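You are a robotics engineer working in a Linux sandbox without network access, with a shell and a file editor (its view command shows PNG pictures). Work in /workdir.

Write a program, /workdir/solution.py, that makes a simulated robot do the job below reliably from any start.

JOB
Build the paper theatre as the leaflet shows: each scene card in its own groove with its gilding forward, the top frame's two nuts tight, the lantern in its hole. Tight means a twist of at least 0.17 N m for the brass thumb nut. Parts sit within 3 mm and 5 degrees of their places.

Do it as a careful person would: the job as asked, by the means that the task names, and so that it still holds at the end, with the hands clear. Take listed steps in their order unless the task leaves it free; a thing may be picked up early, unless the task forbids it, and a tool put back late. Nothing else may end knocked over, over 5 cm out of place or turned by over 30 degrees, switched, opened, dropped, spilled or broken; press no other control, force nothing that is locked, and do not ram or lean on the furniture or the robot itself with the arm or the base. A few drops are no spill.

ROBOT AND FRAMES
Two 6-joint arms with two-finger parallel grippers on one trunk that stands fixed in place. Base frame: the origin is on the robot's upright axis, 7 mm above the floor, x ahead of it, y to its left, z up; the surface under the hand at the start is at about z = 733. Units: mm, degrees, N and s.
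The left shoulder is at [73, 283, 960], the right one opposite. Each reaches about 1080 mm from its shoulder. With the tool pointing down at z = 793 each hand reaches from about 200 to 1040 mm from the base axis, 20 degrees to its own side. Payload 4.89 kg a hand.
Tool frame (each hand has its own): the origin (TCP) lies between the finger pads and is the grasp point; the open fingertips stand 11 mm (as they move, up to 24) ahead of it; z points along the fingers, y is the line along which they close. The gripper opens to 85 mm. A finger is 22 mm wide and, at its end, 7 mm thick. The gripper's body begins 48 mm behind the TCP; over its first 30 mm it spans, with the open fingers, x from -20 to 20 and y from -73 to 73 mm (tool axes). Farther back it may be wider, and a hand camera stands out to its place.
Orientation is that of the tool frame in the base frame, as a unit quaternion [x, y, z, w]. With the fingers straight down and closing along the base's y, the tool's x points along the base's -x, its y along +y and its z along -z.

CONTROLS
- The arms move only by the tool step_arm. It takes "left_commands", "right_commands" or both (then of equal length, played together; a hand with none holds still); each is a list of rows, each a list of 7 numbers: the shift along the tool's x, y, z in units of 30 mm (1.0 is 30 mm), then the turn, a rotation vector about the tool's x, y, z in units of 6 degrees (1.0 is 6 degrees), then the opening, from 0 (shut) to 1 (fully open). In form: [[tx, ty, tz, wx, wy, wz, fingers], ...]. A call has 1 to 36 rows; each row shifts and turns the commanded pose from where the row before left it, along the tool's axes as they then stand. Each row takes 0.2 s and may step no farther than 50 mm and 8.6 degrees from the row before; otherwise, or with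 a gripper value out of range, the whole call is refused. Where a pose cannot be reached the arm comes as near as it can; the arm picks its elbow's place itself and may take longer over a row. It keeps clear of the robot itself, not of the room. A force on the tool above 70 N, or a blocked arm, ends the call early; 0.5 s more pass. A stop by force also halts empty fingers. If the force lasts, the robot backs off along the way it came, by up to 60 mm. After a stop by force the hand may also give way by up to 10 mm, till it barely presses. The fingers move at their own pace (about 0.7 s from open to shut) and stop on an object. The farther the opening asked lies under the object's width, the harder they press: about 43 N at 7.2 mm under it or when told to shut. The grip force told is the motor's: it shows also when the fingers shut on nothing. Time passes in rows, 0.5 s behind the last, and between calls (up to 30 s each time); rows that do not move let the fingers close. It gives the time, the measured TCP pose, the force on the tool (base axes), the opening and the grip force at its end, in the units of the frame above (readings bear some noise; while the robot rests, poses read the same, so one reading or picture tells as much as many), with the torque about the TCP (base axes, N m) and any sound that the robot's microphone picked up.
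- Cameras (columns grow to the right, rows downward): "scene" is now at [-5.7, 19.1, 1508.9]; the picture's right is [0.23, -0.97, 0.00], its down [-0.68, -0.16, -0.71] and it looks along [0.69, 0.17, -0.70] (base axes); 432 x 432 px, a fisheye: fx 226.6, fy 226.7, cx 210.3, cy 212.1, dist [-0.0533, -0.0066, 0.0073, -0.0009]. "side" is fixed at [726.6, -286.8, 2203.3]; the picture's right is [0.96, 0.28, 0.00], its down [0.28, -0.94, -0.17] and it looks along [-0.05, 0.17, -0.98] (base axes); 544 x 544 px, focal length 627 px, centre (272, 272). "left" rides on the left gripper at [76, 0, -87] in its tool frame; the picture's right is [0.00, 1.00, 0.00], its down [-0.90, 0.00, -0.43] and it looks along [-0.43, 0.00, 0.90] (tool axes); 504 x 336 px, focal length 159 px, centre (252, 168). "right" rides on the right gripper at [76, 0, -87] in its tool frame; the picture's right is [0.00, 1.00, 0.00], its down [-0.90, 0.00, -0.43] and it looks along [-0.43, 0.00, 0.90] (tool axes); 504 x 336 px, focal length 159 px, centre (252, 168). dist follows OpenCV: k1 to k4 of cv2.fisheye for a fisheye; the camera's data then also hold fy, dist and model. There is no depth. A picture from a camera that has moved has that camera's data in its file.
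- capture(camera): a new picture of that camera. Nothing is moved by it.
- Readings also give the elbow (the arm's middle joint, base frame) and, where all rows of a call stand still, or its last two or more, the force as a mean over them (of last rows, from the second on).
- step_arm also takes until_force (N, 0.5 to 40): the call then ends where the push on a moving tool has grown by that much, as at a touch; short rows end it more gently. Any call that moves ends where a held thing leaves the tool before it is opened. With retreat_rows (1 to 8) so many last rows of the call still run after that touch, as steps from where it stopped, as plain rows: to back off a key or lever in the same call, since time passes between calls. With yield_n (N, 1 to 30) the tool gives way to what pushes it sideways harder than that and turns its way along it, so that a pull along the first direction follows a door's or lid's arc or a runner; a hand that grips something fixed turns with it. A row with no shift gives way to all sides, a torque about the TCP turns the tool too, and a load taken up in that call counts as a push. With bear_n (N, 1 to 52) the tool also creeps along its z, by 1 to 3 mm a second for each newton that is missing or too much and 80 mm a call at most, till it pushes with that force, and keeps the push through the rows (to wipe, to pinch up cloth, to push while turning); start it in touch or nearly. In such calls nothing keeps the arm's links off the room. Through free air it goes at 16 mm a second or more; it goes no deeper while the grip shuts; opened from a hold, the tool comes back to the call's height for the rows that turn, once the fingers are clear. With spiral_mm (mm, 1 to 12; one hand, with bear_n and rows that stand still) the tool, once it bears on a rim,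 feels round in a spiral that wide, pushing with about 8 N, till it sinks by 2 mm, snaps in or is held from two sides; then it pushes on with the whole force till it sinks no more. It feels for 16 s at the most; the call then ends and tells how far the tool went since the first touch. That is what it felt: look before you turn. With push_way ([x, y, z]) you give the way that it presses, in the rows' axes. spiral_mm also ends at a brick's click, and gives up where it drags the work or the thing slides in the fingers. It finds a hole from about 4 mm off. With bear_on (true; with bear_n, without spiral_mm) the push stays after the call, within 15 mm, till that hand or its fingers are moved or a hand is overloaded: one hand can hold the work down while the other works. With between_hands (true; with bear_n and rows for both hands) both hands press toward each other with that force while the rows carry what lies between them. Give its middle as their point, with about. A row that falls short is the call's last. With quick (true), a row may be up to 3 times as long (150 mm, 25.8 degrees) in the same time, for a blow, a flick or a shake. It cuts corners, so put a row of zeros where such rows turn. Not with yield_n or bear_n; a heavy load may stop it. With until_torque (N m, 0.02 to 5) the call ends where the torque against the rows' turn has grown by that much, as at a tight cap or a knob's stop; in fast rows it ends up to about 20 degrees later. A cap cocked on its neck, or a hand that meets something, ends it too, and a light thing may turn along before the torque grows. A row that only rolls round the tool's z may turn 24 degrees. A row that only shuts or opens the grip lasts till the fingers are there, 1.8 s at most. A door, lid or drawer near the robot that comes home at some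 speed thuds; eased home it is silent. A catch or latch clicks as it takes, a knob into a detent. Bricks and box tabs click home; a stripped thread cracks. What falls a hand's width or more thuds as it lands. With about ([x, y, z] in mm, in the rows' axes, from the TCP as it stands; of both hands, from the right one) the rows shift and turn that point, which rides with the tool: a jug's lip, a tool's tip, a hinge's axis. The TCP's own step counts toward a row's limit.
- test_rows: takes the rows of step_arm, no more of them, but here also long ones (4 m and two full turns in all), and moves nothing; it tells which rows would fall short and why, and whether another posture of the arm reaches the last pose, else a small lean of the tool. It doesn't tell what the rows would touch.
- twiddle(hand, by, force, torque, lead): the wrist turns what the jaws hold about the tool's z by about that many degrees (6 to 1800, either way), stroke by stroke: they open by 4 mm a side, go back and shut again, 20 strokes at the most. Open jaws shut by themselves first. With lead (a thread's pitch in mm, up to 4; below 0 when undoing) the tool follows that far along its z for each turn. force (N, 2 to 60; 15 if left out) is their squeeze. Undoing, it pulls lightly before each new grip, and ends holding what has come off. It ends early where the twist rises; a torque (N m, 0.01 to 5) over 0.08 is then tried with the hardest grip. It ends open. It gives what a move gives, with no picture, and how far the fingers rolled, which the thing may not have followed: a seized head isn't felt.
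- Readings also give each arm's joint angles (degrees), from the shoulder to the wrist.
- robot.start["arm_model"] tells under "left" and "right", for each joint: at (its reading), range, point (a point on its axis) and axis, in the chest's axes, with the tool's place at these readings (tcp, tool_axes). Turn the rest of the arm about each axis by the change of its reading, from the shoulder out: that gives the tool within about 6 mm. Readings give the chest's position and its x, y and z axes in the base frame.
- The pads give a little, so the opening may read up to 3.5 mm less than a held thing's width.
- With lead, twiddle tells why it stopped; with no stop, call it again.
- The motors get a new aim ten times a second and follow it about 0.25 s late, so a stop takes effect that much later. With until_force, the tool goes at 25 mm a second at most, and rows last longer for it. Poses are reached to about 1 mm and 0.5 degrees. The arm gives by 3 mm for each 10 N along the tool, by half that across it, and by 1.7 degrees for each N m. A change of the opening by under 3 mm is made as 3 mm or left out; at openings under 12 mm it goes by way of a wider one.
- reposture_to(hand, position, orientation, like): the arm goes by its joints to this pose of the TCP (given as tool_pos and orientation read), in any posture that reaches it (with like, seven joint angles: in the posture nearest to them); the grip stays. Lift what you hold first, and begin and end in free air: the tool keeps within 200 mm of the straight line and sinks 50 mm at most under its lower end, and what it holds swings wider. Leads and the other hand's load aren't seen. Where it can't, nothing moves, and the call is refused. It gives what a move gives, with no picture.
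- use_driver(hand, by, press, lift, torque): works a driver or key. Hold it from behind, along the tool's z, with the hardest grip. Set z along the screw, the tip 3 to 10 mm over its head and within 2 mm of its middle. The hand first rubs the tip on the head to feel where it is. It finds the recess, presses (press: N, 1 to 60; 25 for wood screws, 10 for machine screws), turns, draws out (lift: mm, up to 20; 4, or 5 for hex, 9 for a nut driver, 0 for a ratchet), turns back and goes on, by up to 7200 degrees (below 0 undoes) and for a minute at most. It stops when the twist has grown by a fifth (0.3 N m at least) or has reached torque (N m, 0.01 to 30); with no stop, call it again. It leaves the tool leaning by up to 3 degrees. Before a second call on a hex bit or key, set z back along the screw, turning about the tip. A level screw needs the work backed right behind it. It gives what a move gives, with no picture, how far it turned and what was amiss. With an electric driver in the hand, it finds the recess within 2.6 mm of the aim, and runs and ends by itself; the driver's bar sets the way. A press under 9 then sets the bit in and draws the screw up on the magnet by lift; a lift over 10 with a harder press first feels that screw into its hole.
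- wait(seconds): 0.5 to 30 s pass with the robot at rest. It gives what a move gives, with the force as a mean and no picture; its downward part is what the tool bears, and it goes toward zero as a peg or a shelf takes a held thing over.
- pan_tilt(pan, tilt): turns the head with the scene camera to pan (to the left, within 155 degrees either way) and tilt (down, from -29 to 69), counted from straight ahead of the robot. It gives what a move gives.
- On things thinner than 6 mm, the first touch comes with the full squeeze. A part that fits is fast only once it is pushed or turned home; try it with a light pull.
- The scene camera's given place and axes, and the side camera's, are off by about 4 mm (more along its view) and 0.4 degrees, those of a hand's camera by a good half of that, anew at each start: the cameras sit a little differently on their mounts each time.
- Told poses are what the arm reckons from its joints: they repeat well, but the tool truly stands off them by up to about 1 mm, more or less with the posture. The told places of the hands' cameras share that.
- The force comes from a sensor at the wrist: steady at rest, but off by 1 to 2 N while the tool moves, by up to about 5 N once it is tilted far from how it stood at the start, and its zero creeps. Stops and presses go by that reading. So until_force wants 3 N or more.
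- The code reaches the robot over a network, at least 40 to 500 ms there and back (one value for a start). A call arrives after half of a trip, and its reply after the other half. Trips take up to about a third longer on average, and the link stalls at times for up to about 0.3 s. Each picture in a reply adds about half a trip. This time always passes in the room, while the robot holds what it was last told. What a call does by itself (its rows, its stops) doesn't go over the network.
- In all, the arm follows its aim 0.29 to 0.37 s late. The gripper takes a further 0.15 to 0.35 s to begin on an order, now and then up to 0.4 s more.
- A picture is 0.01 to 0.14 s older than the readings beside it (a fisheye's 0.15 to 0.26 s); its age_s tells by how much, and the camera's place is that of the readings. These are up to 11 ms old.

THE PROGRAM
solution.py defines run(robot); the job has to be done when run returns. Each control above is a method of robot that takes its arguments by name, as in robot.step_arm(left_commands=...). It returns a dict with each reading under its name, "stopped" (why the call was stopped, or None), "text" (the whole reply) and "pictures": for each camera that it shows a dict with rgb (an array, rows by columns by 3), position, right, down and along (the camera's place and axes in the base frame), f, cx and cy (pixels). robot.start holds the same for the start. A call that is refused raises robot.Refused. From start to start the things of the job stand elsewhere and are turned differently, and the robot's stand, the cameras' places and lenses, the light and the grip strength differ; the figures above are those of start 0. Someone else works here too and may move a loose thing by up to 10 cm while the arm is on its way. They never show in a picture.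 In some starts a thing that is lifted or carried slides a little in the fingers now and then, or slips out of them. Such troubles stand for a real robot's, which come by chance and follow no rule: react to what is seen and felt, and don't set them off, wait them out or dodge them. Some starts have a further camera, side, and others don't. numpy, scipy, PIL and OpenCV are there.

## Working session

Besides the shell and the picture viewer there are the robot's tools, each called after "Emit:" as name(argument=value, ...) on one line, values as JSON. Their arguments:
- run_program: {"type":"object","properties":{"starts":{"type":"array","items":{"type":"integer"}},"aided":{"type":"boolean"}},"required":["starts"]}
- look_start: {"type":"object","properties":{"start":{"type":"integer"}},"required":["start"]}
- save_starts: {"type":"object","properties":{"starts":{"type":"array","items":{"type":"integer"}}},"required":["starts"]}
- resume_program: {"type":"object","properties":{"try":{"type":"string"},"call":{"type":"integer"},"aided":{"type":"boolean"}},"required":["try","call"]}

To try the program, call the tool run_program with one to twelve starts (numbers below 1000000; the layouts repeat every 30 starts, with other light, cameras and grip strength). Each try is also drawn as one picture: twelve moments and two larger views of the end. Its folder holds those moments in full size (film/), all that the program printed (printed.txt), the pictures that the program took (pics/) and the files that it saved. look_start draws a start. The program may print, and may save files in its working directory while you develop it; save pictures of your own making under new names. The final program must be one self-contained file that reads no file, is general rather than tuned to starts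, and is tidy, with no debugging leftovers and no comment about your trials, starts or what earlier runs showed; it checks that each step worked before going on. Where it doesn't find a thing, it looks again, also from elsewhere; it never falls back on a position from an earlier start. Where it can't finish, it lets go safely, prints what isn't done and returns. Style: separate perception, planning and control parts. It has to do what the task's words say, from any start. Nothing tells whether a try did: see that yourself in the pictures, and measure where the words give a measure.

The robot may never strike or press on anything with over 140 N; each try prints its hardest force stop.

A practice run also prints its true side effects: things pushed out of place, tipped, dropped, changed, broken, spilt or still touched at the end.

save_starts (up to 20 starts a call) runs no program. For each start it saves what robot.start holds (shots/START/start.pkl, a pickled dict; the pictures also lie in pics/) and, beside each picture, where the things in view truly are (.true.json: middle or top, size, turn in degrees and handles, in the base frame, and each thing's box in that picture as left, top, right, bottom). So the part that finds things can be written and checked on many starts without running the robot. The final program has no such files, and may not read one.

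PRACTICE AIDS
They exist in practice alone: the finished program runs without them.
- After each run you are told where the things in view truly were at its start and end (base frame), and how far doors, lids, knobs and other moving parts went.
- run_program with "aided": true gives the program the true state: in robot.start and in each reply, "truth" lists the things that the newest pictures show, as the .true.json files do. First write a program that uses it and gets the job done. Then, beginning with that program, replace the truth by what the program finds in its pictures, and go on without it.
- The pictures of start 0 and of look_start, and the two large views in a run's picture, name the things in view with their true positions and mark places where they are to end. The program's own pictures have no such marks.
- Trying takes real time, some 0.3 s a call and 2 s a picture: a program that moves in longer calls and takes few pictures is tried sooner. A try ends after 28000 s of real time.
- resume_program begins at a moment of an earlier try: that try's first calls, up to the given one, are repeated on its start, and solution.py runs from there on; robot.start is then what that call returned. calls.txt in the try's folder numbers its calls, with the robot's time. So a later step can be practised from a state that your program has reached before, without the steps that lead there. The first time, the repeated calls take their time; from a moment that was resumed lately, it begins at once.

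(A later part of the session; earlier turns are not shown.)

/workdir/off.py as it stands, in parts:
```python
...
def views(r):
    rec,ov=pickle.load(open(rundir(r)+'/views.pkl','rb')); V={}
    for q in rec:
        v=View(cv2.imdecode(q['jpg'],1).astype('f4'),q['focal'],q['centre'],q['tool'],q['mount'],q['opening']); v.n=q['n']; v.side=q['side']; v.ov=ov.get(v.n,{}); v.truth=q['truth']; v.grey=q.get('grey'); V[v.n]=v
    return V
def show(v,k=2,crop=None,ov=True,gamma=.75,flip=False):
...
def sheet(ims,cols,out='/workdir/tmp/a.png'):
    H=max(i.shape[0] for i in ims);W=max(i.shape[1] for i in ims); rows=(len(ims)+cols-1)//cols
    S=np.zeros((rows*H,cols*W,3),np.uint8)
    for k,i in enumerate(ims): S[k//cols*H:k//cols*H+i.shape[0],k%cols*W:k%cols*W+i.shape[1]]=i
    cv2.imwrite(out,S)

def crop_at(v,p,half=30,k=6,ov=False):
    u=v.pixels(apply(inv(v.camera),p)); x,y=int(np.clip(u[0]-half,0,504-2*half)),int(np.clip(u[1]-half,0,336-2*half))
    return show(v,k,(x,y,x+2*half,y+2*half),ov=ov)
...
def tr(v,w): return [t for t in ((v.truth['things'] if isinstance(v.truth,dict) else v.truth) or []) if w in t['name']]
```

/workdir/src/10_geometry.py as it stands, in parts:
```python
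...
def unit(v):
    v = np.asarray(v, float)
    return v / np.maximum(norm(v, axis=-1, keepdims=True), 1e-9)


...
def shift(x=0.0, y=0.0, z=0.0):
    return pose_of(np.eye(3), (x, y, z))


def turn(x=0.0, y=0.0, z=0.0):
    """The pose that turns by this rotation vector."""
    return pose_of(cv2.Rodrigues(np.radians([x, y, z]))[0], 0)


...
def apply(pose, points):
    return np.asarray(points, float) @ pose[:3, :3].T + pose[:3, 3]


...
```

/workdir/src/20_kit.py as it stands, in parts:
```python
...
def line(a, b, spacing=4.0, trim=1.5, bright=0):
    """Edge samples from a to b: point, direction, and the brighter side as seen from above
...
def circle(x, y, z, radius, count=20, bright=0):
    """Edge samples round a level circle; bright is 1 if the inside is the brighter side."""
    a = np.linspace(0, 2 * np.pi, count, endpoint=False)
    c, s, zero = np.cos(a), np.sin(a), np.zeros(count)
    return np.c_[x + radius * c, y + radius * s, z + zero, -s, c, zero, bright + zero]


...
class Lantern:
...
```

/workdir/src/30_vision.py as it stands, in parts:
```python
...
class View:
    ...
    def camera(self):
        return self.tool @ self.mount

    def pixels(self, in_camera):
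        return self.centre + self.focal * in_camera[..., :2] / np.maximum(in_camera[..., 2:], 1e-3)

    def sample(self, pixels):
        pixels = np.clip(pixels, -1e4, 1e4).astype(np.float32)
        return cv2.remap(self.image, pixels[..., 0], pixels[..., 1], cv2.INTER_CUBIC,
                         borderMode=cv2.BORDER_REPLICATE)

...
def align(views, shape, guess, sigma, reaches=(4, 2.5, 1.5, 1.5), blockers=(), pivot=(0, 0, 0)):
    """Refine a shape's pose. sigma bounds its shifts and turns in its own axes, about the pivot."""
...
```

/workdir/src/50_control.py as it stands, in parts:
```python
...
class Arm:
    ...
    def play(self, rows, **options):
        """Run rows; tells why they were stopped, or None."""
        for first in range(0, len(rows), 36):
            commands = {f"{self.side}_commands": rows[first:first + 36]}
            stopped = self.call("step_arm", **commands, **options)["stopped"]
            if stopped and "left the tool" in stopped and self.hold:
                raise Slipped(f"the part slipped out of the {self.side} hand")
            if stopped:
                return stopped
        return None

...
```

```bash
cd /workdir && cat dev.py mkres.py sub.py off.py sm.py tr.py; cat exp/pinch.py exp/flip.py; ls exp tmp | head -120
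```

```text
# ---------------- development hooks (not part of the final program) ----------------
import pickle, time
np.set_printoptions(precision=2, suppress=True, linewidth=200)
_LOG = []; _REC = []; _N = [0]
def log(*a):
    _LOG.append(' '.join(str(np.round(x, 2)) if isinstance(x, (float, np.floating)) else str(x) for x in a))
_look = Arm.look
def _look2(self):
    v = _look(self); v.n = _N[0]
    _REC.append(dict(n=v.n, side=self.side, image=v.image.astype('u1'), focal=v.focal, centre=v.centre, tool=v.tool, mount=v.mount, opening=v.opening, grey=v.grey, truth=self.readings.get('truth')))
    return v
Arm.look = _look2
_call = Arm.call
def _call2(self, control, **k):
    r = _call(self, control, **k); _N[0] += 1
    if control != 'capture':
        o = {a: b for a, b in k.items() if 'commands' not in a and a not in ('push_way', 'hand')}
        n = len(k.get(self.side + '_commands', []))
        log(f'#{_N[0]} t={r.get("time_s")} {self.side} {control} n={n} {o or ""} p={self.pose[:3,3]} w={self.opening} F={np.array(self.readings[self.side+"_wrist_force"])} M={np.array(self.readings[self.side+"_moment"])} G={self.readings[self.side+"_gripper_force"]}', str(r.get('stopped') or '').replace('the force on the tool changed by as much as was asked','TOUCH').split('; the commanded')[0][:200],
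            ' | '.join(l for l in r['text'].split('\n') if not l.startswith(('time_s', 'left_', 'right_', 'chest', 'head pan', 'left joints', 'right joints', 'stopped'))))
    return r
Arm.call = _call2
_fit = fit_edges
_OV = {}; _Q = [0]
_spot = spot
def spot(views, shape, *a, **k):
    _Q[0] = 1
    try: F = _spot(views, shape, *a, **k)
    finally: _Q[0] = 0
    log('   spot', shape.__name__, [v.n for v in views], *[f'{f.pose[:2,3]} {f.merit:.0f};' for f in F]); return F
def fit_edges(views, shape, place, sigma, reaches, blockers=(), start=None):
    f = _fit(views, shape, place, sigma, reaches, blockers, start)
    name = getattr(shape, '__name__', type(shape).__name__)
    if not _Q[0]: log(f'   fit {name} views={[getattr(v,"n",0) for v in views]} x={f.values} sd={f.spread} sup={f.support:.2f} n={f.count}')
    for v in ([] if _Q[0] else views):
        pose = place(f.values, v)
        pts, nn, found, _ = match_edges(v, shape, pose, 1.5, blockers)
        px = v.pixels(apply(inv(v.camera) @ pose, pts))
        _OV.setdefault(getattr(v, 'n', 0), {})[name + str(np.round(pose[:2, 3] / 12))] = (px, (px * nn).sum(1) - found)
    return f
_STATES = {}
def true(word):
    T = _REC[-1]['truth']; T = T['things'] if isinstance(T, dict) else T
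    return [(t['centre'], t['yaw'], t['tilt']) for t in T if word in t['name']]
def snapshot(job, tag):
    _STATES[_N[0]] = pickle.dumps((tag, job.scene.plinth, [a.grey for a in job.arms], [(t.kind, t.pose, t.merit, t.colour) for t in job.scene.loose], [(t.kind, t.pose) for t in job.scene.built],
        [(t.kind, t.pose) for t in job.scene.slots], [(a.mount, a.roll, a.asked_opening) for a in job.arms], {k: job.arms[0].robot.start.get(k) for k in ('arm_model', 'chest axes', 'chest position')}))
    log('STATE', _N[0], tag)
def restore(robot, blob, n):
    tag, plinth, grey, loose, built, racks, arms, start = pickle.loads(blob)
    robot.start.update(start); job = Job(robot); _N[0] = n
    job.scene = Scene(plinth, [Thing(*t) for t in loose], [Thing(*t) for t in built], [Thing(*t) for t in racks] if isinstance(racks, list) else [])
    if not isinstance(racks, list): job.scene.note_slots()
    for t in job.scene.loose:
        if t.colour is None and t.kind in CARDS: t.colour = np.array(CARDS[t.kind])
    for k, a in enumerate(job.arms): a.grey = grey[k] if isinstance(grey, list) else grey
    for a, (m, r, o) in zip(job.arms, arms): a.mount, a.roll, a.asked_opening = m, r, o
    return job
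def _wrap(name):
    f = getattr(Job, name)
    def g(self, *a, **k):
        snapshot(self, (name, *a)); return f(self, *a, **k)
    setattr(Job, name, g)
for _n in ('fit_wall', 'fit_card', 'fit_frame', 'fit_nut', 'tighten_nuts', 'fit_lantern'): _wrap(_n)
_plan = plan_transfer
def plan_transfer(arms, scene, thing, seats, *a, **k):
    p = _plan(arms, scene, thing, seats, *a, **k)
    log('PLAN', thing.kind, six_of(inv(scene.plinth) @ thing.pose), *((p.arm.side, 'grasp', six_of(p.grasp)[:3], 'pick', heading(thing.pose @ p.grasp), 'put', heading(p.seat @ p.grasp), 'lean', tilt_of(p.grasp), p.merit) if p else ('NONE',)))
    return p
_insp = Scene.inspect
def _insp2(self, view, kind, seat, *a, **k):
    p = _insp(self, view, kind, seat, *a, **k); log('SEATED', kind, None if p is None else six_of(inv(seat) @ p)); return p
Scene.inspect = _insp2
_mih = measure_in_hand
def measure_in_hand(view, shape, held, *a, **k):
    p = _mih(view, shape, held, *a, **k); true = ''
    T = _REC[-1]['truth']; T = T['things'] if isinstance(T, dict) else T
    if T:
        mid = shape.boxes[0].pose[2, 3]; c = apply(view.tool @ held, (0, 0, mid)); t = min(T, key=lambda t: norm(t['centre'] - c))
        true = f"TRUE {t['name'].split()[-1]} off {(t['centre'] - c) @ view.tool[:3, :3]} tilt {t.get('tilt')} est {'' if p is None else apply(p, (0, 0, mid)) - apply(held, (0, 0, mid))}"
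    log('INHAND', shape.__name__, view.n, None if p is None else six_of(p @ inv(held))[3:], true); return p
_conf = Scene.confirm
def _conf2(self, view, thing):
    r = _conf(self, view, thing)
    if not r: log('GONE', thing.kind, view.n)
    return r
Scene.confirm = _conf2
_ft = Job.feel_top
def _ft2(self, arm, seat):
    r = _ft(self, arm, seat); log('FELT', r); return r
Job.feel_top = _ft2
def _tinit(self, *a):
    import traceback; Exception.__init__(self, *a); log('TROUBLE' if type(self) is Trouble else 'SLIPPED', a, [f'{f.name}:{f.lineno}' for f in traceback.extract_stack()[-5:-1]])
Trouble.__init__ = _tinit
_sd = Job.set_down
def _sd2(self, *a):
    log('SETDOWN'); return _sd(self, *a)
Job.set_down = _sd2
_tk = Job.take
def _tk2(*a):
    log('TAKE'); return _tk(*a)
Job.take = staticmethod(_tk2)
_lu = Job.line_up
def _lu2(self, *a):
    g = _lu(self, *a); log('LINEUP', g[:3, 3]); return g
Job.line_up = _lu2
_run = run
def run(robot):
    t0 = time.process_time()
    try:
        _run(robot)
    except Exception as e:
        import traceback; log('TROUBLE', repr(e), [f'{f.name}:{f.lineno}' for f in traceback.extract_tb(e.__traceback__)]); print('FAILED', repr(e))
    finally:
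        log('cpu', time.process_time() - t0)
        open('log.txt', 'w').write('\n'.join(_LOG) + '\n')
        for r in _REC: r['jpg'] = cv2.imencode('.png', r.pop('image'))[1]
        pickle.dump((_REC, _OV), open('views.pkl', 'wb')); pickle.dump(_STATES, open('states.pkl', 'wb'))
# mkres.py RUN CALL body.py : builds solution.py that resumes with `job` restored and runs body (a def resumed(job))
import sys,pickle,glob,base64,subprocess
d=sorted(glob.glob(f'/workdir/runs/{sys.argv[1]}*'))[0]; n=int(sys.argv[2])
blob=pickle.load(open(d+'/states.pkl','rb'))[n]
open('/workdir/tmp/res.py','w').write(f"\n\nimport base64\n_BLOB=base64.b64decode({base64.b64encode(blob)!r})\n"+open(sys.argv[3]).read()+f"\ndef run(robot):\n    resumed(restore(robot,_BLOB,{n}))\n")
subprocess.run(['./build.sh','tmp/res.py'],check=True); print(d,pickle.loads(blob)[0])
def sub(p,*pairs):
    p='/workdir/'+p; s=open(p).read()
    for a,b in pairs:
        assert s.count(a)==1,(p,a,s.count(a))
        s=s.replace(a,b)
    open(p,'w').write(s)
def between(p,a,b,new):
    p='/workdir/'+p; s=open(p).read(); i=s.index(a); j=s.index(b,i) if b else len(s)
    open(p,'w').write(s[:i]+new+s[j:])
# offline helpers: exec the sources
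import glob,pickle,json,os
exec(''.join(open(f).read() for f in sorted(glob.glob('/workdir/src/*.py'))))
np.set_printoptions(precision=2,suppress=True,linewidth=200)
def from_pic(p,pos,w):
    axes=np.array([p[n] for n in("right","down","along")]).T
    R=Rotation.from_matrix(axes@CAMERA_MOUNT[:3,:3].T).as_matrix()
    return View(p['rgb'].astype('f4'),p['f'],np.array([p['cx'],p['cy']])-.5,pose_of(R,pos),CAMERA_MOUNT,w)
def start_view(s,h):
    d=pickle.load(open(f'/workdir/shots/{s}/start.pkl','rb')); return from_pic(d['pictures'][h],d[h+'_tool_pos'],85.2)
def things(s):
    th={}
    for c in('scene','side','right','left'):
        for t in json.load(open(f'/workdir/shots/{s%30}/pics/000_{c}.true.json'))['things']: th[(t['name'],tuple(t['centre']))]=t
    return list(th.values())
def true_plinth(s):
    t=[t for t in things(s) if t['name']=='theatre plinth'][0]; return shift(*t['centre'][:2],t['foot_top_z'][0]+PLINTH_HEIGHT)@turn(z=t['yaw']+90)
def rundir(r): return sorted(glob.glob(f'/workdir/runs/{r}*' if '_' not in str(r) else f'/workdir/runs/{r}'))[0]
def views(r):
    rec,ov=pickle.load(open(rundir(r)+'/views.pkl','rb')); V={}
    for q in rec:
        v=View(cv2.imdecode(q['jpg'],1).astype('f4'),q['focal'],q['centre'],q['tool'],q['mount'],q['opening']); v.n=q['n']; v.side=q['side']; v.ov=ov.get(v.n,{}); v.truth=q['truth']; v.grey=q.get('grey'); V[v.n]=v
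    return V
def show(v,k=2,crop=None,ov=True,gamma=.75,flip=False):
    im=cv2.resize((255*(np.clip(v.image[...,::-1],0,255)/255)**gamma).astype('u1'),None,fx=k,fy=k,interpolation=cv2.INTER_CUBIC)
    if ov:
        for px,m in getattr(v,'ov',{}).values():
            for u,e in zip(px,m): cv2.circle(im,tuple(int(x) for x in np.round(((u+.5)*k-.5)*8)),8,(0,255,0) if abs(e)<.6 else (0,0,255),-1,cv2.LINE_AA,3)
    if crop: im=im[int(crop[1]*k):int(crop[3]*k),int(crop[0]*k):int(crop[2]*k)].copy()
    if flip: im=im[::-1,::-1].copy()
    cv2.putText(im,str(getattr(v,'n','')),(3,14),0,.5,(0,255,255),1)
    return im
def overlay(v,shape,pose,blockers=(),name='o'):
    pts,nn,found,_=match_edges(v,shape,pose,1.5,blockers); px=v.pixels(apply(inv(v.camera)@pose,pts))
    if not hasattr(v,'ov'): v.ov={}
    v.ov[name]=(px,(px*nn).sum(1)-found)
def sheet(ims,cols,out='/workdir/tmp/a.png'):
    H=max(i.shape[0] for i in ims);W=max(i.shape[1] for i in ims); rows=(len(ims)+cols-1)//cols
    S=np.zeros((rows*H,cols*W,3),np.uint8)
    for k,i in enumerate(ims): S[k//cols*H:k//cols*H+i.shape[0],k%cols*W:k%cols*W+i.shape[1]]=i
    cv2.imwrite(out,S)

def crop_at(v,p,half=30,k=6,ov=False):
    u=v.pixels(apply(inv(v.camera),p)); x,y=int(np.clip(u[0]-half,0,504-2*half)),int(np.clip(u[1]-half,0,336-2*half))
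    return show(v,k,(x,y,x+2*half,y+2*half),ov=ov)
def startno(d): return int(d.split('start')[-1])
def surveyed(d):
    """views with calibrated mounts and rolls, and the plinth"""
    V=views(os.path.basename(d)); s=startno(d); P=true_plinth(s); out={}
    for h in('right','left'):
        vs=[v for v in V.values() if v.side==h]; m=calibrate_mount(vs[1:4])
        for v in vs: v.mount=m
        P=spot(vs[1:2],Plinth,shift(z=735))[0].pose
        r,P=calibrate_roll(vs[1:],P)
        for v in vs: v.tool=v.tool@turn(z=r)
        out[h]=(vs,level(P))
    return out
def tr(v,w): return [t for t in ((v.truth['things'] if isinstance(v.truth,dict) else v.truth) or []) if w in t['name']]
# sm.py RUNGLOB : one-line-per-part summary
import sys,glob,re
for d in sorted(glob.glob(f'/workdir/runs/{sys.argv[1]}*')):
    L=open(d+'/log.txt').read().split('\n'); out=[]; cur=None
    for l in L:
        if l.startswith('STATE'): cur=dict(tag=re.sub(r"[(),']|fit_|card ",'',l.split(' ',2)[2])+'@'+l.split()[1],plans=0,inh=0,odd=[]); out.append(cur)
        elif cur is None: continue
        elif l.startswith('PLAN'):
            cur['plans']+=1
            if 'NONE' in l: cur['odd'].append('noplan')
        elif l.startswith('LINEUP'): cur['inh']+=1
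        elif l.startswith('TAKE'): cur['takes']=cur.get('takes',0)+1; cur['odd']+=['retake']*(cur['takes']>cur['plans'])
        elif l.startswith('SETDOWN'): cur['odd'].append('SETDOWN')
        elif l.startswith('INHAND'):
            if ' None' in l.split('TRUE')[0]: cur['odd'].append('inhand?'+l.split()[2])
        elif l.startswith('GONE'): cur['odd'].append('gone'+l.split()[2])
        elif l.startswith('SEATED') and 'None' in l: cur['odd'].append('unseated')
        elif l.startswith('#') and re.search('thud|sound|left the tool|leaves|slip|crack|blocked',l): cur['odd'].append('EVENT'+l.split()[0])
    print(d.split('/')[-1],' '.join(f"[{c['tag']} p{c['plans']} h{c['inh']} {' '.join(c['odd'])}]" for c in out if c['plans']>1 or c['odd'] or c['inh']>1),'|',out[-1]['tag'] if out else '',[l for l in L if re.match('TROUBLE',l)], L[-2])
# tr.py RUN word... : truth of things along a run
import sys
from off import *
V=views(sys.argv[1]); last={}
for n,v in V.items():
    t=v.truth
    if not t: continue
    out=[]
    for x in (t['things'] if isinstance(t,dict) else t):
        if any(w in x['name'] for w in sys.argv[2:]):
            d=(x['name'].split()[-1],[int(c) for c in x['centre']],x['yaw'],x['tilt'])
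            if str(d) not in last: last[str(d)]=1; out.append(d)
    if out: print(n,*out)
def resumed(job):
    scene = job.scene; arm = job.arms[1]
    card = shift(736,142,754) @ turn(z=4) @ turn(y=90) @ shift(z=43)
    print('table', scene.table[2,3], 'leaflet', six_of(inv(scene.plinth) @ scene.known('leaflet')[0].pose))
    L = 55
    grasp = shift(4, 61.5, -24) @ pointing_down(0, L) @ shift(11, 0, -tip_reach(11))
    goal = card @ grasp
    arm.grip(29); job.travel(arm, raised(goal, 45)); arm.look()
    arm.move(raised(goal, 12)); arm.settle(raised(goal, 12), .6)
    t = arm.lower(goal[2,3], 3, 0.5); print('touch', t, arm.pose[2,3]-goal[2,3], arm.readings['left_wrist_force'])
    arm.grip(0); print('w', arm.opening, arm.pose[2,3]-goal[2,3], arm.readings['left_wrist_force'])
    arm.move(raised(arm.pose, 40), stride=6); arm.look(); print(arm.opening, true('fence'))
    held = inv(grasp); arm.hold = Hold(Thing('fence', card), held, held)
    up = scene.plinth @ shift(-100, 60, 230)
    job.travel(arm, up @ grasp); v = arm.look(); print(arm.opening, true('fence'), apply(arm.pose @ held, (0,0,-43)))
    other = job.arms[0]; other.grip(22)
    g2 = shift(0, -15, -12) @ pointing_down(90) @ shift(z=-tip_reach(3))
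    other.move(*route(scene, other.pose, raised(up @ g2, 45), [])); other.look()
    other.move(raised(up @ g2, 20)); print(other.lower((up @ g2)[2,3], 5, 2.5), other.pose[:3,3] - (up @ g2)[:3,3])
    other.grip(0); print(other.opening, other.readings['right_wrist_force'])
    arm.hold = None; arm.grip(21); arm.move(arm.pose @ shift(z=-50), stride=10); arm.look(); other.look(); print(other.opening, true('fence'), apply(other.pose @ inv(g2), (0,0,-43)))
def resumed(job):
    scene = job.scene; arm = job.arms[1]
    nut = max(scene.known('nut'), key=lambda t: t.pose[1,3]); spot_ = scene.table @ shift(-60, 400, 0)
    def looks():
        arm.grip(85)
        for dx, dy, z in ((-20,0,190),(20,30,160),(75,-50,140)): job.look_from(arm, -60+dx, 400+dy, z)
        job.look_from(arm, -60, 400, 55); print(_N[0], true('nut'), spot_[:3,3])
    plan = plan_transfer([arm], scene, nut, facing_robot([inv(scene.plinth) @ spot_ @ shift(z=14)]))
    job.pick(nut, plan); job.set_down(arm, scene.plinth @ plan.seat); looks()
    def tip(corner, a, after):
        # corner: lowest pad corner in the spot's frame
        goal = spot_ @ shift(*corner) @ pointing_down(0, -a) @ shift(11, 0, -tip_reach(24.4))
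        arm.grip(40); job.travel(arm, raised(goal, 30)); arm.settle(raised(goal, 20), .6)
        print('touch', arm.lower(goal[2,3], 4, 2)); arm.grip(0); arm.move(raised(goal, 30), stride=6); print(arm.opening)
        put = spot_ @ after @ inv(spot_) @ goal
        arm.move(raised(put, 30)); arm.look(); print('put', arm.lower(put[2,3]-3, 3), arm.pose[2,3]-put[2,3], true('nut'))
        arm.grip(34); arm.move(arm.pose @ shift(z=-30), stride=8); looks()
    tip((3, 0, 2), 52, shift(z=12.2) @ turn(y=90) @ shift(z=-9))
    tip((4, 0, 4), 52, shift(z=5) @ turn(y=90) @ shift(z=-12.2))
exp:
chk.py
drop.py
e1.py
e2.py
e3.py
e4.py
flip.py
nut1.py
nut2.py
nut3.py
nut4.py
pinch.py
tq.py

tmp:
a.png
b.png
ba1.pkl
c.png
cols.pkl
e1.py
e2.py
e3.py
ed.py
grip.pkl
q.py
reach.py
res.py
src_before_020
src_before_027
```

```bash
cd /workdir && cp -r src tmp/src_before_fallen && cat > tmp/q.py <<'E'
from off import *
ims=[]
for r,ns in (('028_start32',(187,)),('027_start20',(452,)),('028_start31',(274,)),('020_start10',(90,))):
    V=views(r); print(r,[n for n in V if ns[0]-3<=n<=ns[0]+12])
    for n in ns: ims.append(show(V[n],2,ov=False))
sheet(ims,2)
E
./py tmp/q.py; ls runs | tail -20; cat exp/drop.py
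```

```text
028_start32 [187, 189, 192, 194, 197, 199]
027_start20 [452, 454, 457, 459, 462, 464]
028_start31 [274, 276, 279, 281, 283, 286]
020_start10 [90, 92, 95, 97, 101]
027_start11
027_start14
027_start17
027_start18
027_start19
027_start20
028_start21
028_start22
028_start23
028_start24
028_start25
028_start26
028_start27
028_start28
028_start29
028_start30
028_start31
028_start32
029_start32
030_start32
def resumed(job):
    scene = job.scene
    seats = facing_robot([shift(*LANTERN_HOLE, LANTERN_HEIGHT - LANTERN_PEG)])
    near = scene.known('lantern')[0].pose[:3, 3]
    for h in (12, 20, 30, 40, 50):
        GRIPS[Lantern].lift = h
        thing = job.locate('lantern', near); plan = plan_transfer(job.arms, scene, thing, seats); arm = plan.arm
        job.pick(thing, plan); arm.hold = None; arm.grip(19); arm.move(raised(arm.pose, 40)); arm.grip(85)
        x, y = apply(inv(scene.plinth), near)[:2]
        job.look_from(arm, x, y, 150); T = _REC[-1]['truth']; T = T['things'] if isinstance(T, dict) else T
        t = [t for t in T if 'lantern' in t['name']]; print(h, t)
        if not t or t[0]['tilt'] > 20:
            for p in ((x - 20, y, 190), (x + 20, y + 30, 160), (x + 40, y - 20, 110), (x + 30, y - 20, 70)): job.look_from(arm, *p)
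            break
```

View /workdir/tmp/a.png

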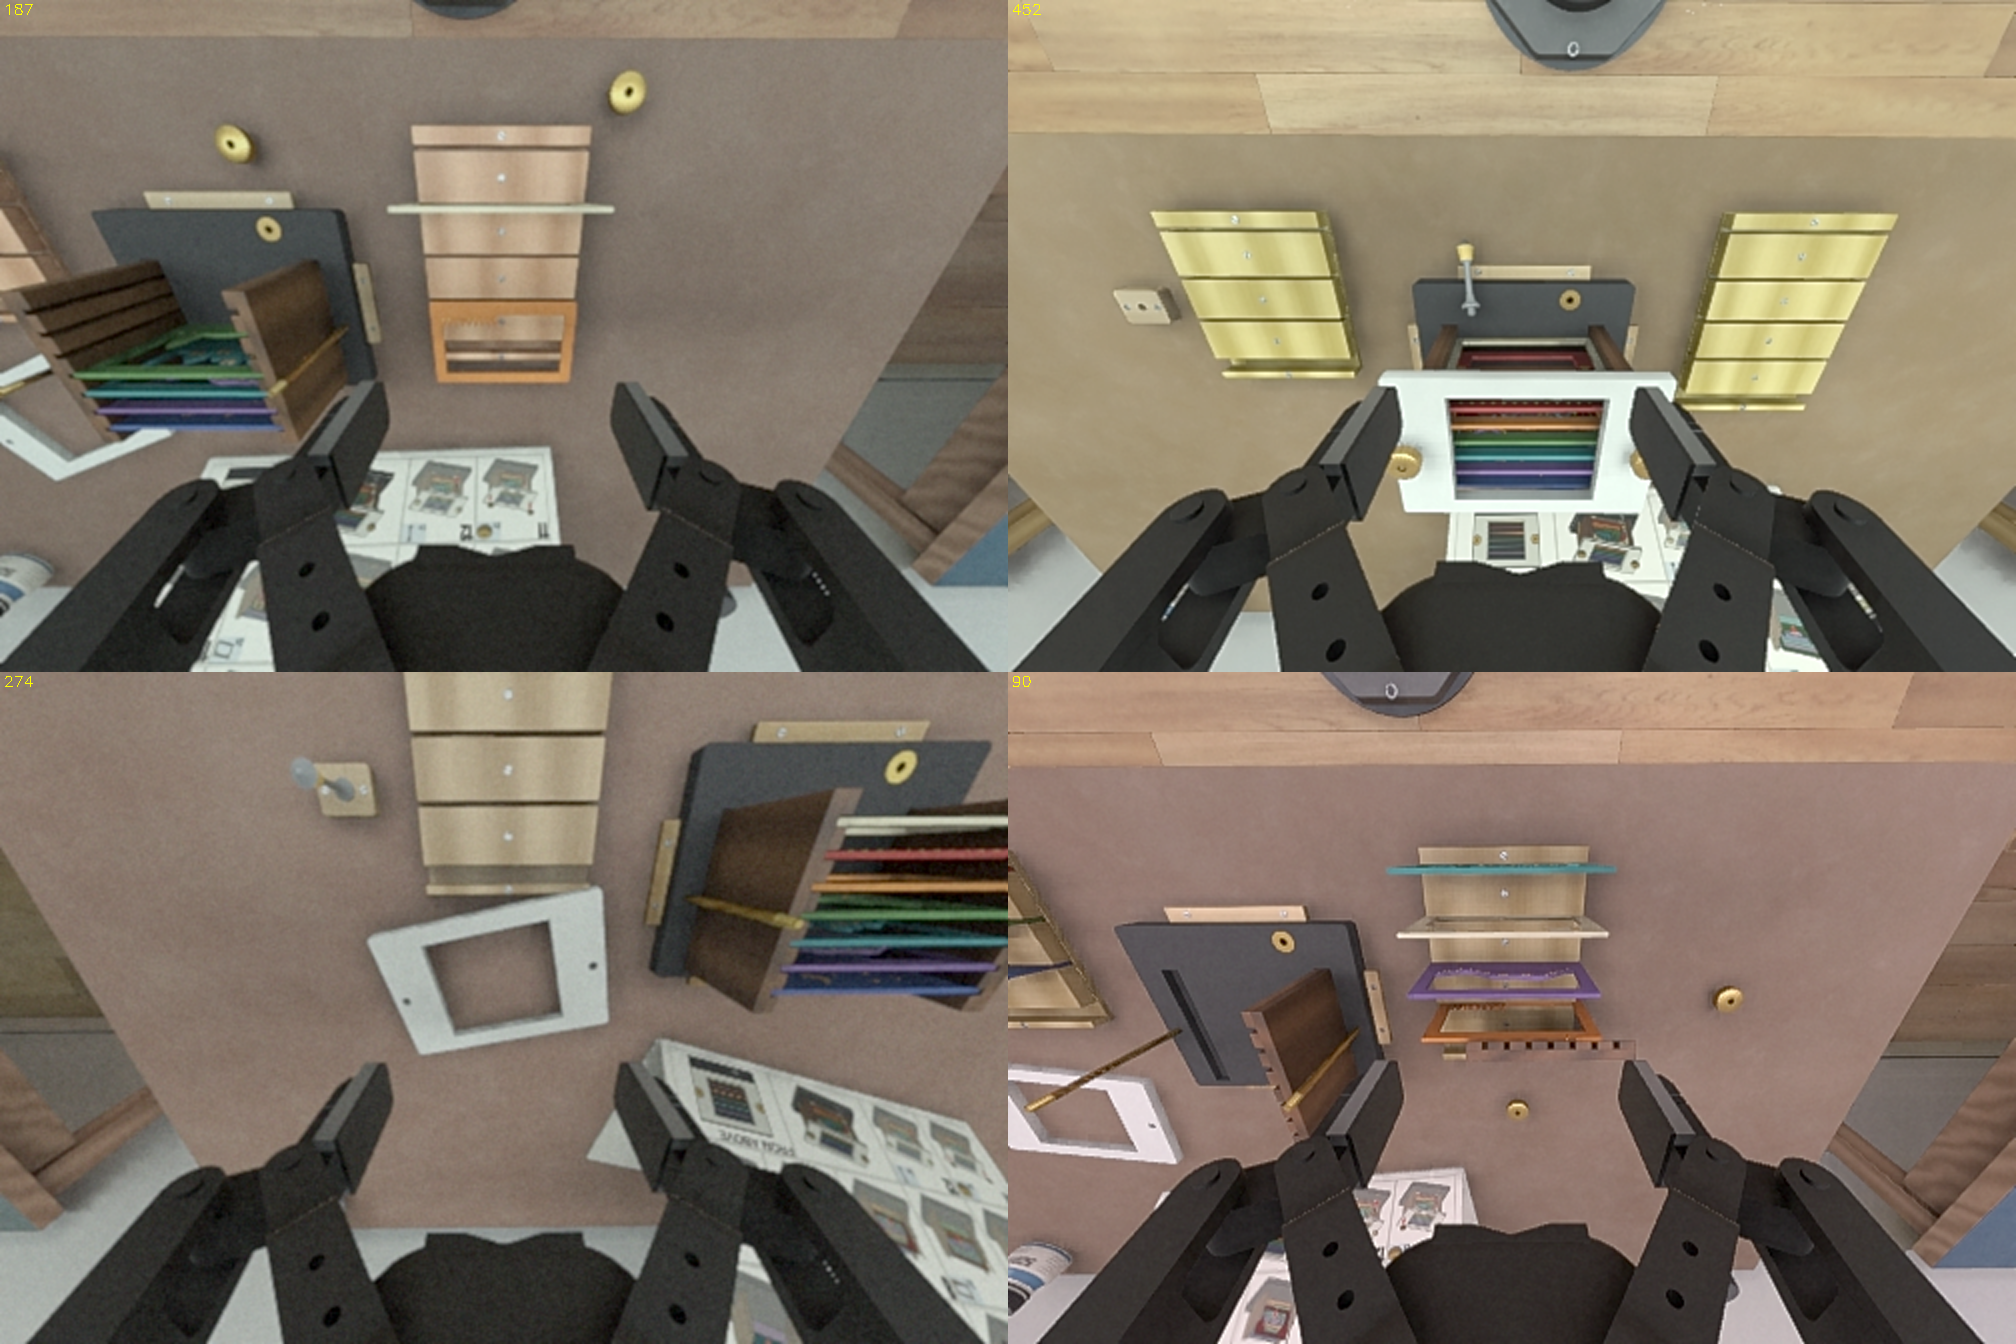

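```bash
cd /workdir && cat > tmp/q.py <<'E'
from off import *
for r,n,w in (('028_start32',187,'fence'),('027_start20',452,'lantern'),('028_start31',274,'frame'),('020_start10',90,'wall'),('026_start10',520,'lantern')):
    V=views(r); n=min(V,key=lambda k:abs(k-n)); v=V[n]
    p=tr(v,'plinth')[0]; P=shift(*p['centre'][:2],p['foot_top_z'][0]+18)@turn(z=p['yaw']+90)
    for t in tr(v,w): print(r,n,t['name'],apply(inv(P),t['centre']),t['yaw']-p['yaw'],t['tilt'],np.array(t['foot_top_z'])-P[2,3],{k:t[k] for k in t if k not in('name','centre','yaw','tilt','foot_top_z','box')})
E
./py tmp/q.py; for d in runs/0[12]*; do grep -B2 -H "left the tool" $d/log.txt | grep '#' | cut -c1-140; done 2>/dev/null | sed 's/runs\///; s/\/log.txt//; s/step_arm//' | cut -c1-110
```

```text
028_start32 187 fence scene card [ 35.63 237.09   2.  ] 0.0 90 [1. 4.] {'size': [134.0, 3.0, 86.0]}
027_start20 452 toy street lantern [-91.7  -49.69   0.  ] 208.0 116 [-25.  24.] {'size': [15.0, 15.0, 67.0]}
028_start31 274 top frame [  90.14 -244.88   -4.  ] 12.0 7 [-18.  11.] {'size': [198.0, 132.0, 9.0]}
020_start10 90 grooved wall [ 15.69 268.77  39.  ] -90.0 31 [-5. 84.] {'size': [14.0, 124.0, 96.0]}
020_start10 90 grooved wall [16.22 69.73 40.  ] 0.0 0 [-8. 88.] {'size': [14.0, 124.0, 96.0]}
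026_start10 520 toy street lantern [ -60.31 -303.99    2.  ] -83.0 62 [-22.  26.] {'size': [15.0, 15.0, 67.0]}
017_start4-#119 t=246.6 left  n=7 {'until_force': 5} p=[572.4 211.5 848.5] w=21.2 F=[ 0.5  0.  -0.3] M=[0.   0
017_start4-#120 t=249.1 left  n=5  p=[573.2 211.2 848.3] w=2.9 F=[ 0.3 -0.2  0.3] M=[0.03 0.08 0.01]  
017_start4:#121 t=250.8 left  n=6  p=[572.7 211.5 877.8] w=0.0 F=[ 0.3 -0.1 -0.5] M=[0.   0.04 0.  ] stopped i
017_start4-#418 t=875.1 left  n=8 {'until_force': 5} p=[606.6 461.9 769.5] w=42.3 F=[ 0.8 -0.4  0.3] M=[ 0.07 
017_start4-#419 t=877.6 left  n=5  p=[606.6 461.8 769.4] w=24.9 F=[ 0.8 -0.3  0.3] M=[ 0.04  0.12 -0.01]  
017_start4:#420 t=879.5 left  n=7  p=[606.2 461.8 798.9] w=0.0 F=[0.4 0.1 0. ] M=[-0.01  0.08 -0.02] stopped i
018_start9-#77 t=178.2 right  n=7 {'until_force': 5} p=[ 536.2 -447.3  854.2] w=21.3 F=[0.4 0.  0.5] M=[0.   0
018_start9-#78 t=180.9 right  n=5  p=[ 536.3 -447.2  854.5] w=3.2 F=[ 0.7 -0.1  0.3] M=[ 0.    0.03 -0.01]  
018_start9:#79 t=182.8 right  n=7  p=[ 536.1 -447.3  880.6] w=0.0 F=[-0.2  0.3 -0.6] M=[-0.03 -0.01 -0.01] sto
018_start9-#91 t=209.0 right  n=7 {'until_force': 5} p=[ 534.1 -446.8  853.3] w=21.7 F=[0.2 0.6 0.1] M=[-0.07 
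018_start9-#92 t=211.5 right  n=5  p=[ 534.2 -446.8  853. ] w=3.2 F=[1.9 0.2 0.2] M=[-0.06 -0.1  -0.01]  
018_start9:#93 t=213.4 right  n=7  p=[ 533.8 -446.6  880.6] w=0.0 F=[0.  0.  0.2] M=[-0.01  0.02  0.03] stoppe
020_start10-#31 t=62.9 left  n=5  p=[730.2 300.8 836. ] w=14.0 F=[-0.4 -0.1  0.8] M=[0.12 0.04 0.02]  
020_start10-#32 t=65.1 left  n=7  p=[729.9 300.8 865.6] w=14.0 F=[ 0.  -0.2 -1. ] M=[ 0.05  0.01 -0.02]  
020_start10:#33 t=66.8 left  n=19  p=[728.4 295.5 988.2] w=0.0 F=[ 0.1 -0.3 -0.5] M=[0.02 0.02 0.  ] stopped i
021_start11-#188 t=406.0 right  n=9 {'until_force': 5} p=[ 633.1 -416.5  853.7] w=22.0 F=[-0.1 -0.3  0.7] M=[ 
021_start11-#189 t=408.3 right  n=5  p=[ 633.2 -416.5  853.7] w=2.9 F=[-0.1  0.   0.6] M=[ 0.01  0.01 -0.02]  
021_start11:#190 t=412.6 right  n=17  p=[ 632.6 -416.6  943.5] w=0.0 F=[-0.1 -0.2 -0.1] M=[ 0.04  0.01 -0.02] 
021_start11-#201 t=434.6 right  n=9 {'until_force': 5} p=[ 624.8 -416.   851.8] w=22.0 F=[-0.1 -0.4  0.7] M=[0
021_start11-#202 t=437.1 right  n=5  p=[ 628.1 -416.5  852. ] w=3.2 F=[ 9.4 -0.8  0.2] M=[-0.04 -0.34  0.01]  
021_start11:#203 t=439.1 right  n=17  p=[ 625.2 -416.1  888.2] w=0.0 F=[-0.1 -0.3 -0.4] M=[ 0.02  0.   -0.02] 
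021_start12-#193 t=402.9 right  n=9 {'until_force': 5} p=[649.4  45.1 847.9] w=22.1 F=[ 0.5 -0.2  0.4] M=[0.02
021_start12-#194 t=405.2 right  n=5  p=[649.6  45.1 847.9] w=2.9 F=[ 1.8 -0.1  0.6] M=[0.01 0.04 0.06]  
021_start12:#195 t=407.1 right  n=17  p=[648.6  45.2 883.3] w=0.0 F=[ 0.1  0.  -0.2] M=[0.   0.02 0.01] stoppe
021_start15-#198 t=428.6 left  n=8 {'until_force': 5} p=[742.1 159.1 835.9] w=21.1 F=[-0.6  0.8  0.3] M=[-0.11
021_start15-#199 t=431.0 left  n=5  p=[742.3 159.  836. ] w=3.3 F=[0.4 1.1 0.5] M=[-0.15 -0.19  0.  ]  
021_start15:#200 t=432.6 left  n=17  p=[742.2 158.8 862.5] w=0.0 F=[-0.7  0.4  0. ] M=[-0.05 -0.09  0.  ] stop
021_start17-#78 t=166.6 left  n=9 {'until_force': 5} p=[ 689.2 -156.9  837.7] w=21.3 F=[0.1 0.1 0.8] M=[0.01 0
021_start17-#79 t=169.0 left  n=5  p=[ 689.5 -156.8  837.8] w=2.8 F=[0.5 0.1 1.1] M=[ 0.04 -0.04  0.03]  
021_start17:#80 t=171.4 left  n=17  p=[ 689.1 -156.9  889. ] w=0.0 F=[0.  0.2 0.3] M=[-0.03  0.01  0.  ] stopp
027_start11-#186 t=400.2 right  n=9 {'until_force': 5} p=[ 632.8 -416.9  853.7] w=22.0 F=[ 0.  -0.1  0.4] M=[ 
027_start11-#187 t=402.5 right  n=5  p=[ 632.8 -416.8  853.7] w=2.9 F=[0.4 0.  0.4] M=[-0.02  0.05 -0.01] G=17
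027_start11:#188 t=405.6 right  n=17  p=[ 632.5 -417.   922.6] w=0.0 F=[-0.3 -0.4 -0.1] M=[ 0.07 -0.02 -0.01] 
027_start11-#199 t=427.7 right  n=8 {'until_force': 5} p=[ 631.  -418.2  851.1] w=22.0 F=[0.  0.  0.2] M=[ 0.0
027_start11-#200 t=430.1 right  n=5  p=[ 631.2 -418.2  851.1] w=3.2 F=[ 1.2 -0.2  0.3] M=[ 0.01 -0.06  0.05] G
027_start11:#201 t=432.1 right  n=16  p=[ 630.7 -418.3  889.9] w=0.0 F=[-0.1 -0.2 -0.4] M=[ 0.02  0.01 -0.02] 
027_start19-#278 t=622.6 right  n=7 {'until_force': 5} p=[ 833.4 -346.1  763.9] w=36.9 F=[-0.4  0.3  1.4] M=[-
027_start19-#279 t=624.8 right  n=5  p=[ 833.4 -346.1  763.9] w=15.9 F=[-0.1  0.1  1.3] M=[-0.06 -0.05  0.03] 
027_start19:#280 t=626.9 right  n=8  p=[ 833.1 -346.2  803.5] w=0.0 F=[0.2 0.1 0.4] M=[0.01 0.05 0.01] G=21.0 
027_start19:#325 t=721.0 left  n=18  p=[753.3 169.8 915.8] w=0.0 F=[-1.   1.4  0.3] M=[-0.19 -0.13  0.03] G=19
027_start20-#447 t=1447.7 right  n=5  p=[ 662.1 -429.2  818.1] w=14.3 F=[-0.4  1.   0.6] M=[-0.12  0.   -0.03]
027_start20-#448 t=1450.4 right  n=8  p=[ 662.5 -429.6  858.3] w=14.3 F=[-0.3  0.7 -0.6] M=[-0.08 -0.01 -0.04]
027_start20:#449 t=1454.2 right  n=16  p=[615.9 -87.4 962.4] w=0.0 F=[-0.1  0.6 -0.6] M=[-0.05  0.01  0.  ] G=
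028_start21-#69 t=169.0 right  n=12 {'until_force': 5} p=[ 732.4 -388.4  848.1] w=34.4 F=[0.2 0.2 1.1] M=[-0.0
028_start21-#70 t=171.4 right  n=5  p=[ 732.4 -388.4  848.2] w=14.1 F=[0.4 0.  0.9] M=[ 0.02  0.01 -0.02] G=23
028_start21:#71 t=173.7 right  n=17  p=[ 732.3 -388.2  886.3] w=0.0 F=[ 0.2 -0.1 -0.2] M=[ 0.01  0.02 -0.02] G
028_start22-#77 t=172.5 right  n=8 {'until_force': 5} p=[ 571.9 -360.1  834.9] w=21.2 F=[-0.1 -0.4  0.4] M=[ 0
028_start22-#78 t=174.8 right  n=5  p=[ 572.  -360.1  835. ] w=2.8 F=[0.2 0.1 0.4] M=[ 0.02 -0.08  0.02] G=31.
028_start22:#79 t=176.5 right  n=16  p=[ 571.2 -359.7  865. ] w=0.0 F=[ 0.1  0.1 -0.3] M=[-0.03  0.01 -0.01] G
028_start24-#183 t=405.5 right  n=9 {'until_force': 5} p=[ 640.8 -256.   834.3] w=22.0 F=[-0.2  0.9  1.2] M=[-
028_start24-#184 t=408.0 right  n=5  p=[ 640.9 -256.2  833.5] w=2.9 F=[0.6 0.2 1.8] M=[-0.04  0.06 -0.01] G=15
028_start24:#185 t=409.6 right  n=16  p=[ 641.7 -255.9  860.7] w=0.0 F=[0.4 1.4 0.3] M=[-0.2   0.06 -0.02] G=1
028_start29-#138 t=265.4 right  n=9 {'until_force': 5} p=[699.2  93.8 834.7] w=21.9 F=[ 0.7 -0.2 -0.1] M=[0.03
028_start29-#139 t=267.7 right  n=5  p=[699.2  93.8 834.8] w=2.7 F=[ 0.4 -0.3  0.1] M=[0.07 0.09 0.02] G=21.4 
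028_start29:#140 t=270.1 right  n=17  p=[699.   93.8 889.2] w=0.0 F=[ 0.6  0.1 -0.6] M=[ 0.01  0.08 -0.02] G=2
028_start29:#327 t=657.7 right  n=23  p=[ 885.4 -284.6  919.2] w=0.0 F=[ 0.3 -0.6  0.5] M=[0.08 0.03 0.02] G=2
028_start29-#513 t=1384.0 right  n=5  p=[ 702.9 -481.   809.1] w=14.4 F=[ 1.1 -0.5  0.7] M=[0.1  0.16 0.04] G=
028_start29-#514 t=1386.2 right  n=8  p=[ 703.6 -481.3  849.5] w=14.4 F=[ 1.  -0.6 -0.4] M=[0.11 0.1  0.01] G=
028_start29:#515 t=1388.2 right  n=16  p=[ 696.7 -369.   953.4] w=0.0 F=[ 1.2 -0.2  0.4] M=[0.03 0.13 0.02] G=
028_start31:#271 t=602.4 right  n=31  p=[ 854.3 -111.5  919.7] w=0.0 F=[ 0.1 -0.4  0.2] M=[0.07 0.   0.  ] G=2
028_start32-#182 t=396.1 left  n=8 {'until_force': 5} p=[690.8 152.7 837.5] w=21.2 F=[ 0.2 -0.1  0.9] M=[0.04 
028_start32-#183 t=398.5 left  n=5  p=[691.  152.7 837.5] w=3.2 F=[0.8 0.1 1.4] M=[ 0.   -0.11  0.12] G=38.7  
028_start32:#184 t=401.0 left  n=16  p=[690.  152.7 894. ] w=0.0 F=[-0.6  0.6 -0.2] M=[-0.08 -0.08  0.02] G=33
```

```bash
cd /workdir && cat > tmp/q.py <<'E'
from off import *
ims=[]
for r,a,b in (('027_start20',452,460),('026_start10',518,530)):
    V=views(r)
    for n in V:
        if a<=n<=b and tr(V[n],'lantern'): ims.append(crop_at(V[n],tr(V[n],'lantern')[0]['centre'],40,4))
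V=views('028_start32')
for n in (187,189): ims.append(crop_at(V[n],tr(V[n],'fence')[0]['centre'],53,3))
sheet(ims,6)
E
./py tmp/q.py
```

```text
(no output)
```

View /workdir/tmp/a.png

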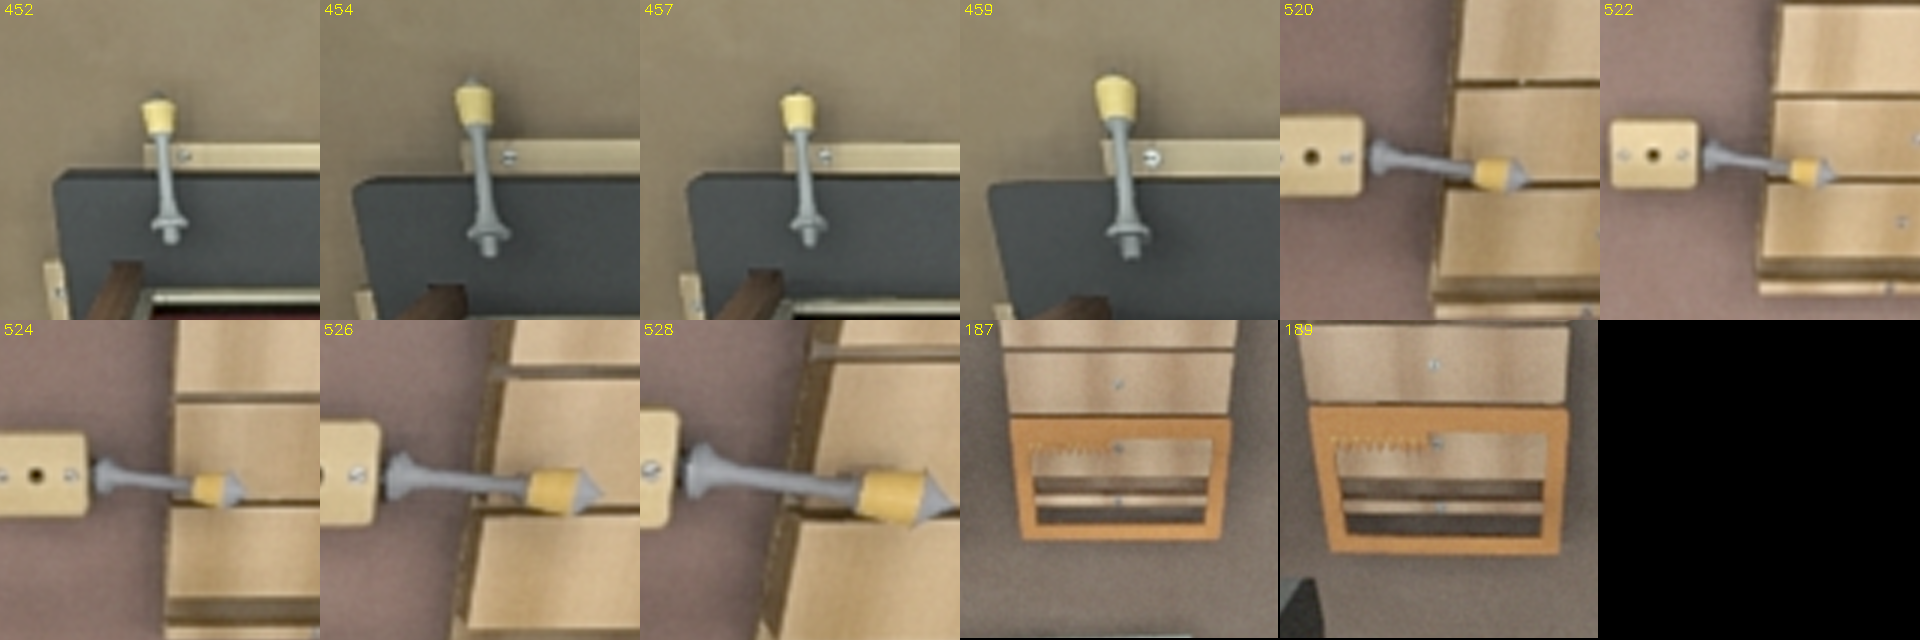

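```bash
cd /workdir && cat > tmp/q.py <<'E'
from off import *
def flank(eye, z0,r0,z1,r1,sp=2.5):
    across=np.cross(unit([eye[0],eye[1],0]),[0,0,1])
    return np.vstack([line(s*r0*across+(0,0,z0),s*r1*across+(0,0,z1),sp,0) for s in(1,-1)])
class L2:
    boxes=Lantern.boxes; solid=[]
    @staticmethod
    def edges(eye):
        rims=np.vstack([circle(0,0,-7.5,7,20),circle(0,0,-21,5.5,20)])
        return np.vstack([flank(eye,-9,6.85,-20,5.6),flank(eye,-26,2.4,-48,2.4),flank(eye,-1,1.5,-6,6.5),rims[unit(rims[:,:2])@unit(eye[:2])>.5]])
ims=[]
for r,ns,yaw,pitch in (('027_start20',(452,454,457,459),None,116),('026_start10',(520,522,524,526,528),None,62)):
    V=views(r); vs=[V[n] for n in ns]; c=tr(vs[0],'lantern')[0]['centre']
    f=max((align(vs,L2,shift(*c)@turn(z=y)@turn(y=pitch)@shift(z=33.5),(2,2,2,8,2,.01),(5,3,2,1.5),pivot=(0,0,-33.5)) for y in range(0,360,15)),key=lambda f:f.merit)
    print(f.values,f.spread,f.support,f.count)
    for v in vs[-2:]:
        eye=apply(inv(f.pose),v.camera[:3,3]); ac=np.cross(unit([eye[0],eye[1],0]),[0,0,1]); print(eye)
        Z,R=np.meshgrid(np.arange(5,-75,-.1),np.arange(-12,12,.1)); P=R[...,None]*ac+Z[...,None]*np.array([0,0,1.])
        im=np.clip(v.sample(v.pixels(apply(inv(v.camera)@f.pose,P)))[...,::-1]*1.2,0,255).astype('u1').copy()
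        for z in range(50,800,50): cv2.line(im,(z,0),(z,15 if (z-50)%100 else 30),(0,0,255),1)
        for y in (45,70,95,120,145,170,195): im[y,::8]=(0,0,255)
        ims.append(im)
sheet(ims,2)
E
./py tmp/q.py
```

```text
[  1.05   0.73   0.76 -11.25   2.37  -0.  ] [1.03 0.29 0.42 0.59 1.4  0.01] 0.8105263157894737 154
[-261.95  -25.36 -130.55]
[-219.64  -56.46 -155.62]
[  0.4   -0.38   0.81 -10.78  -0.35   0.  ] [0.89 0.17 0.18 0.47 1.58 0.01] 0.6822033898305084 161
[-212.33   13.68   -9.77]
[-178.06   27.9   -29.3 ]
```

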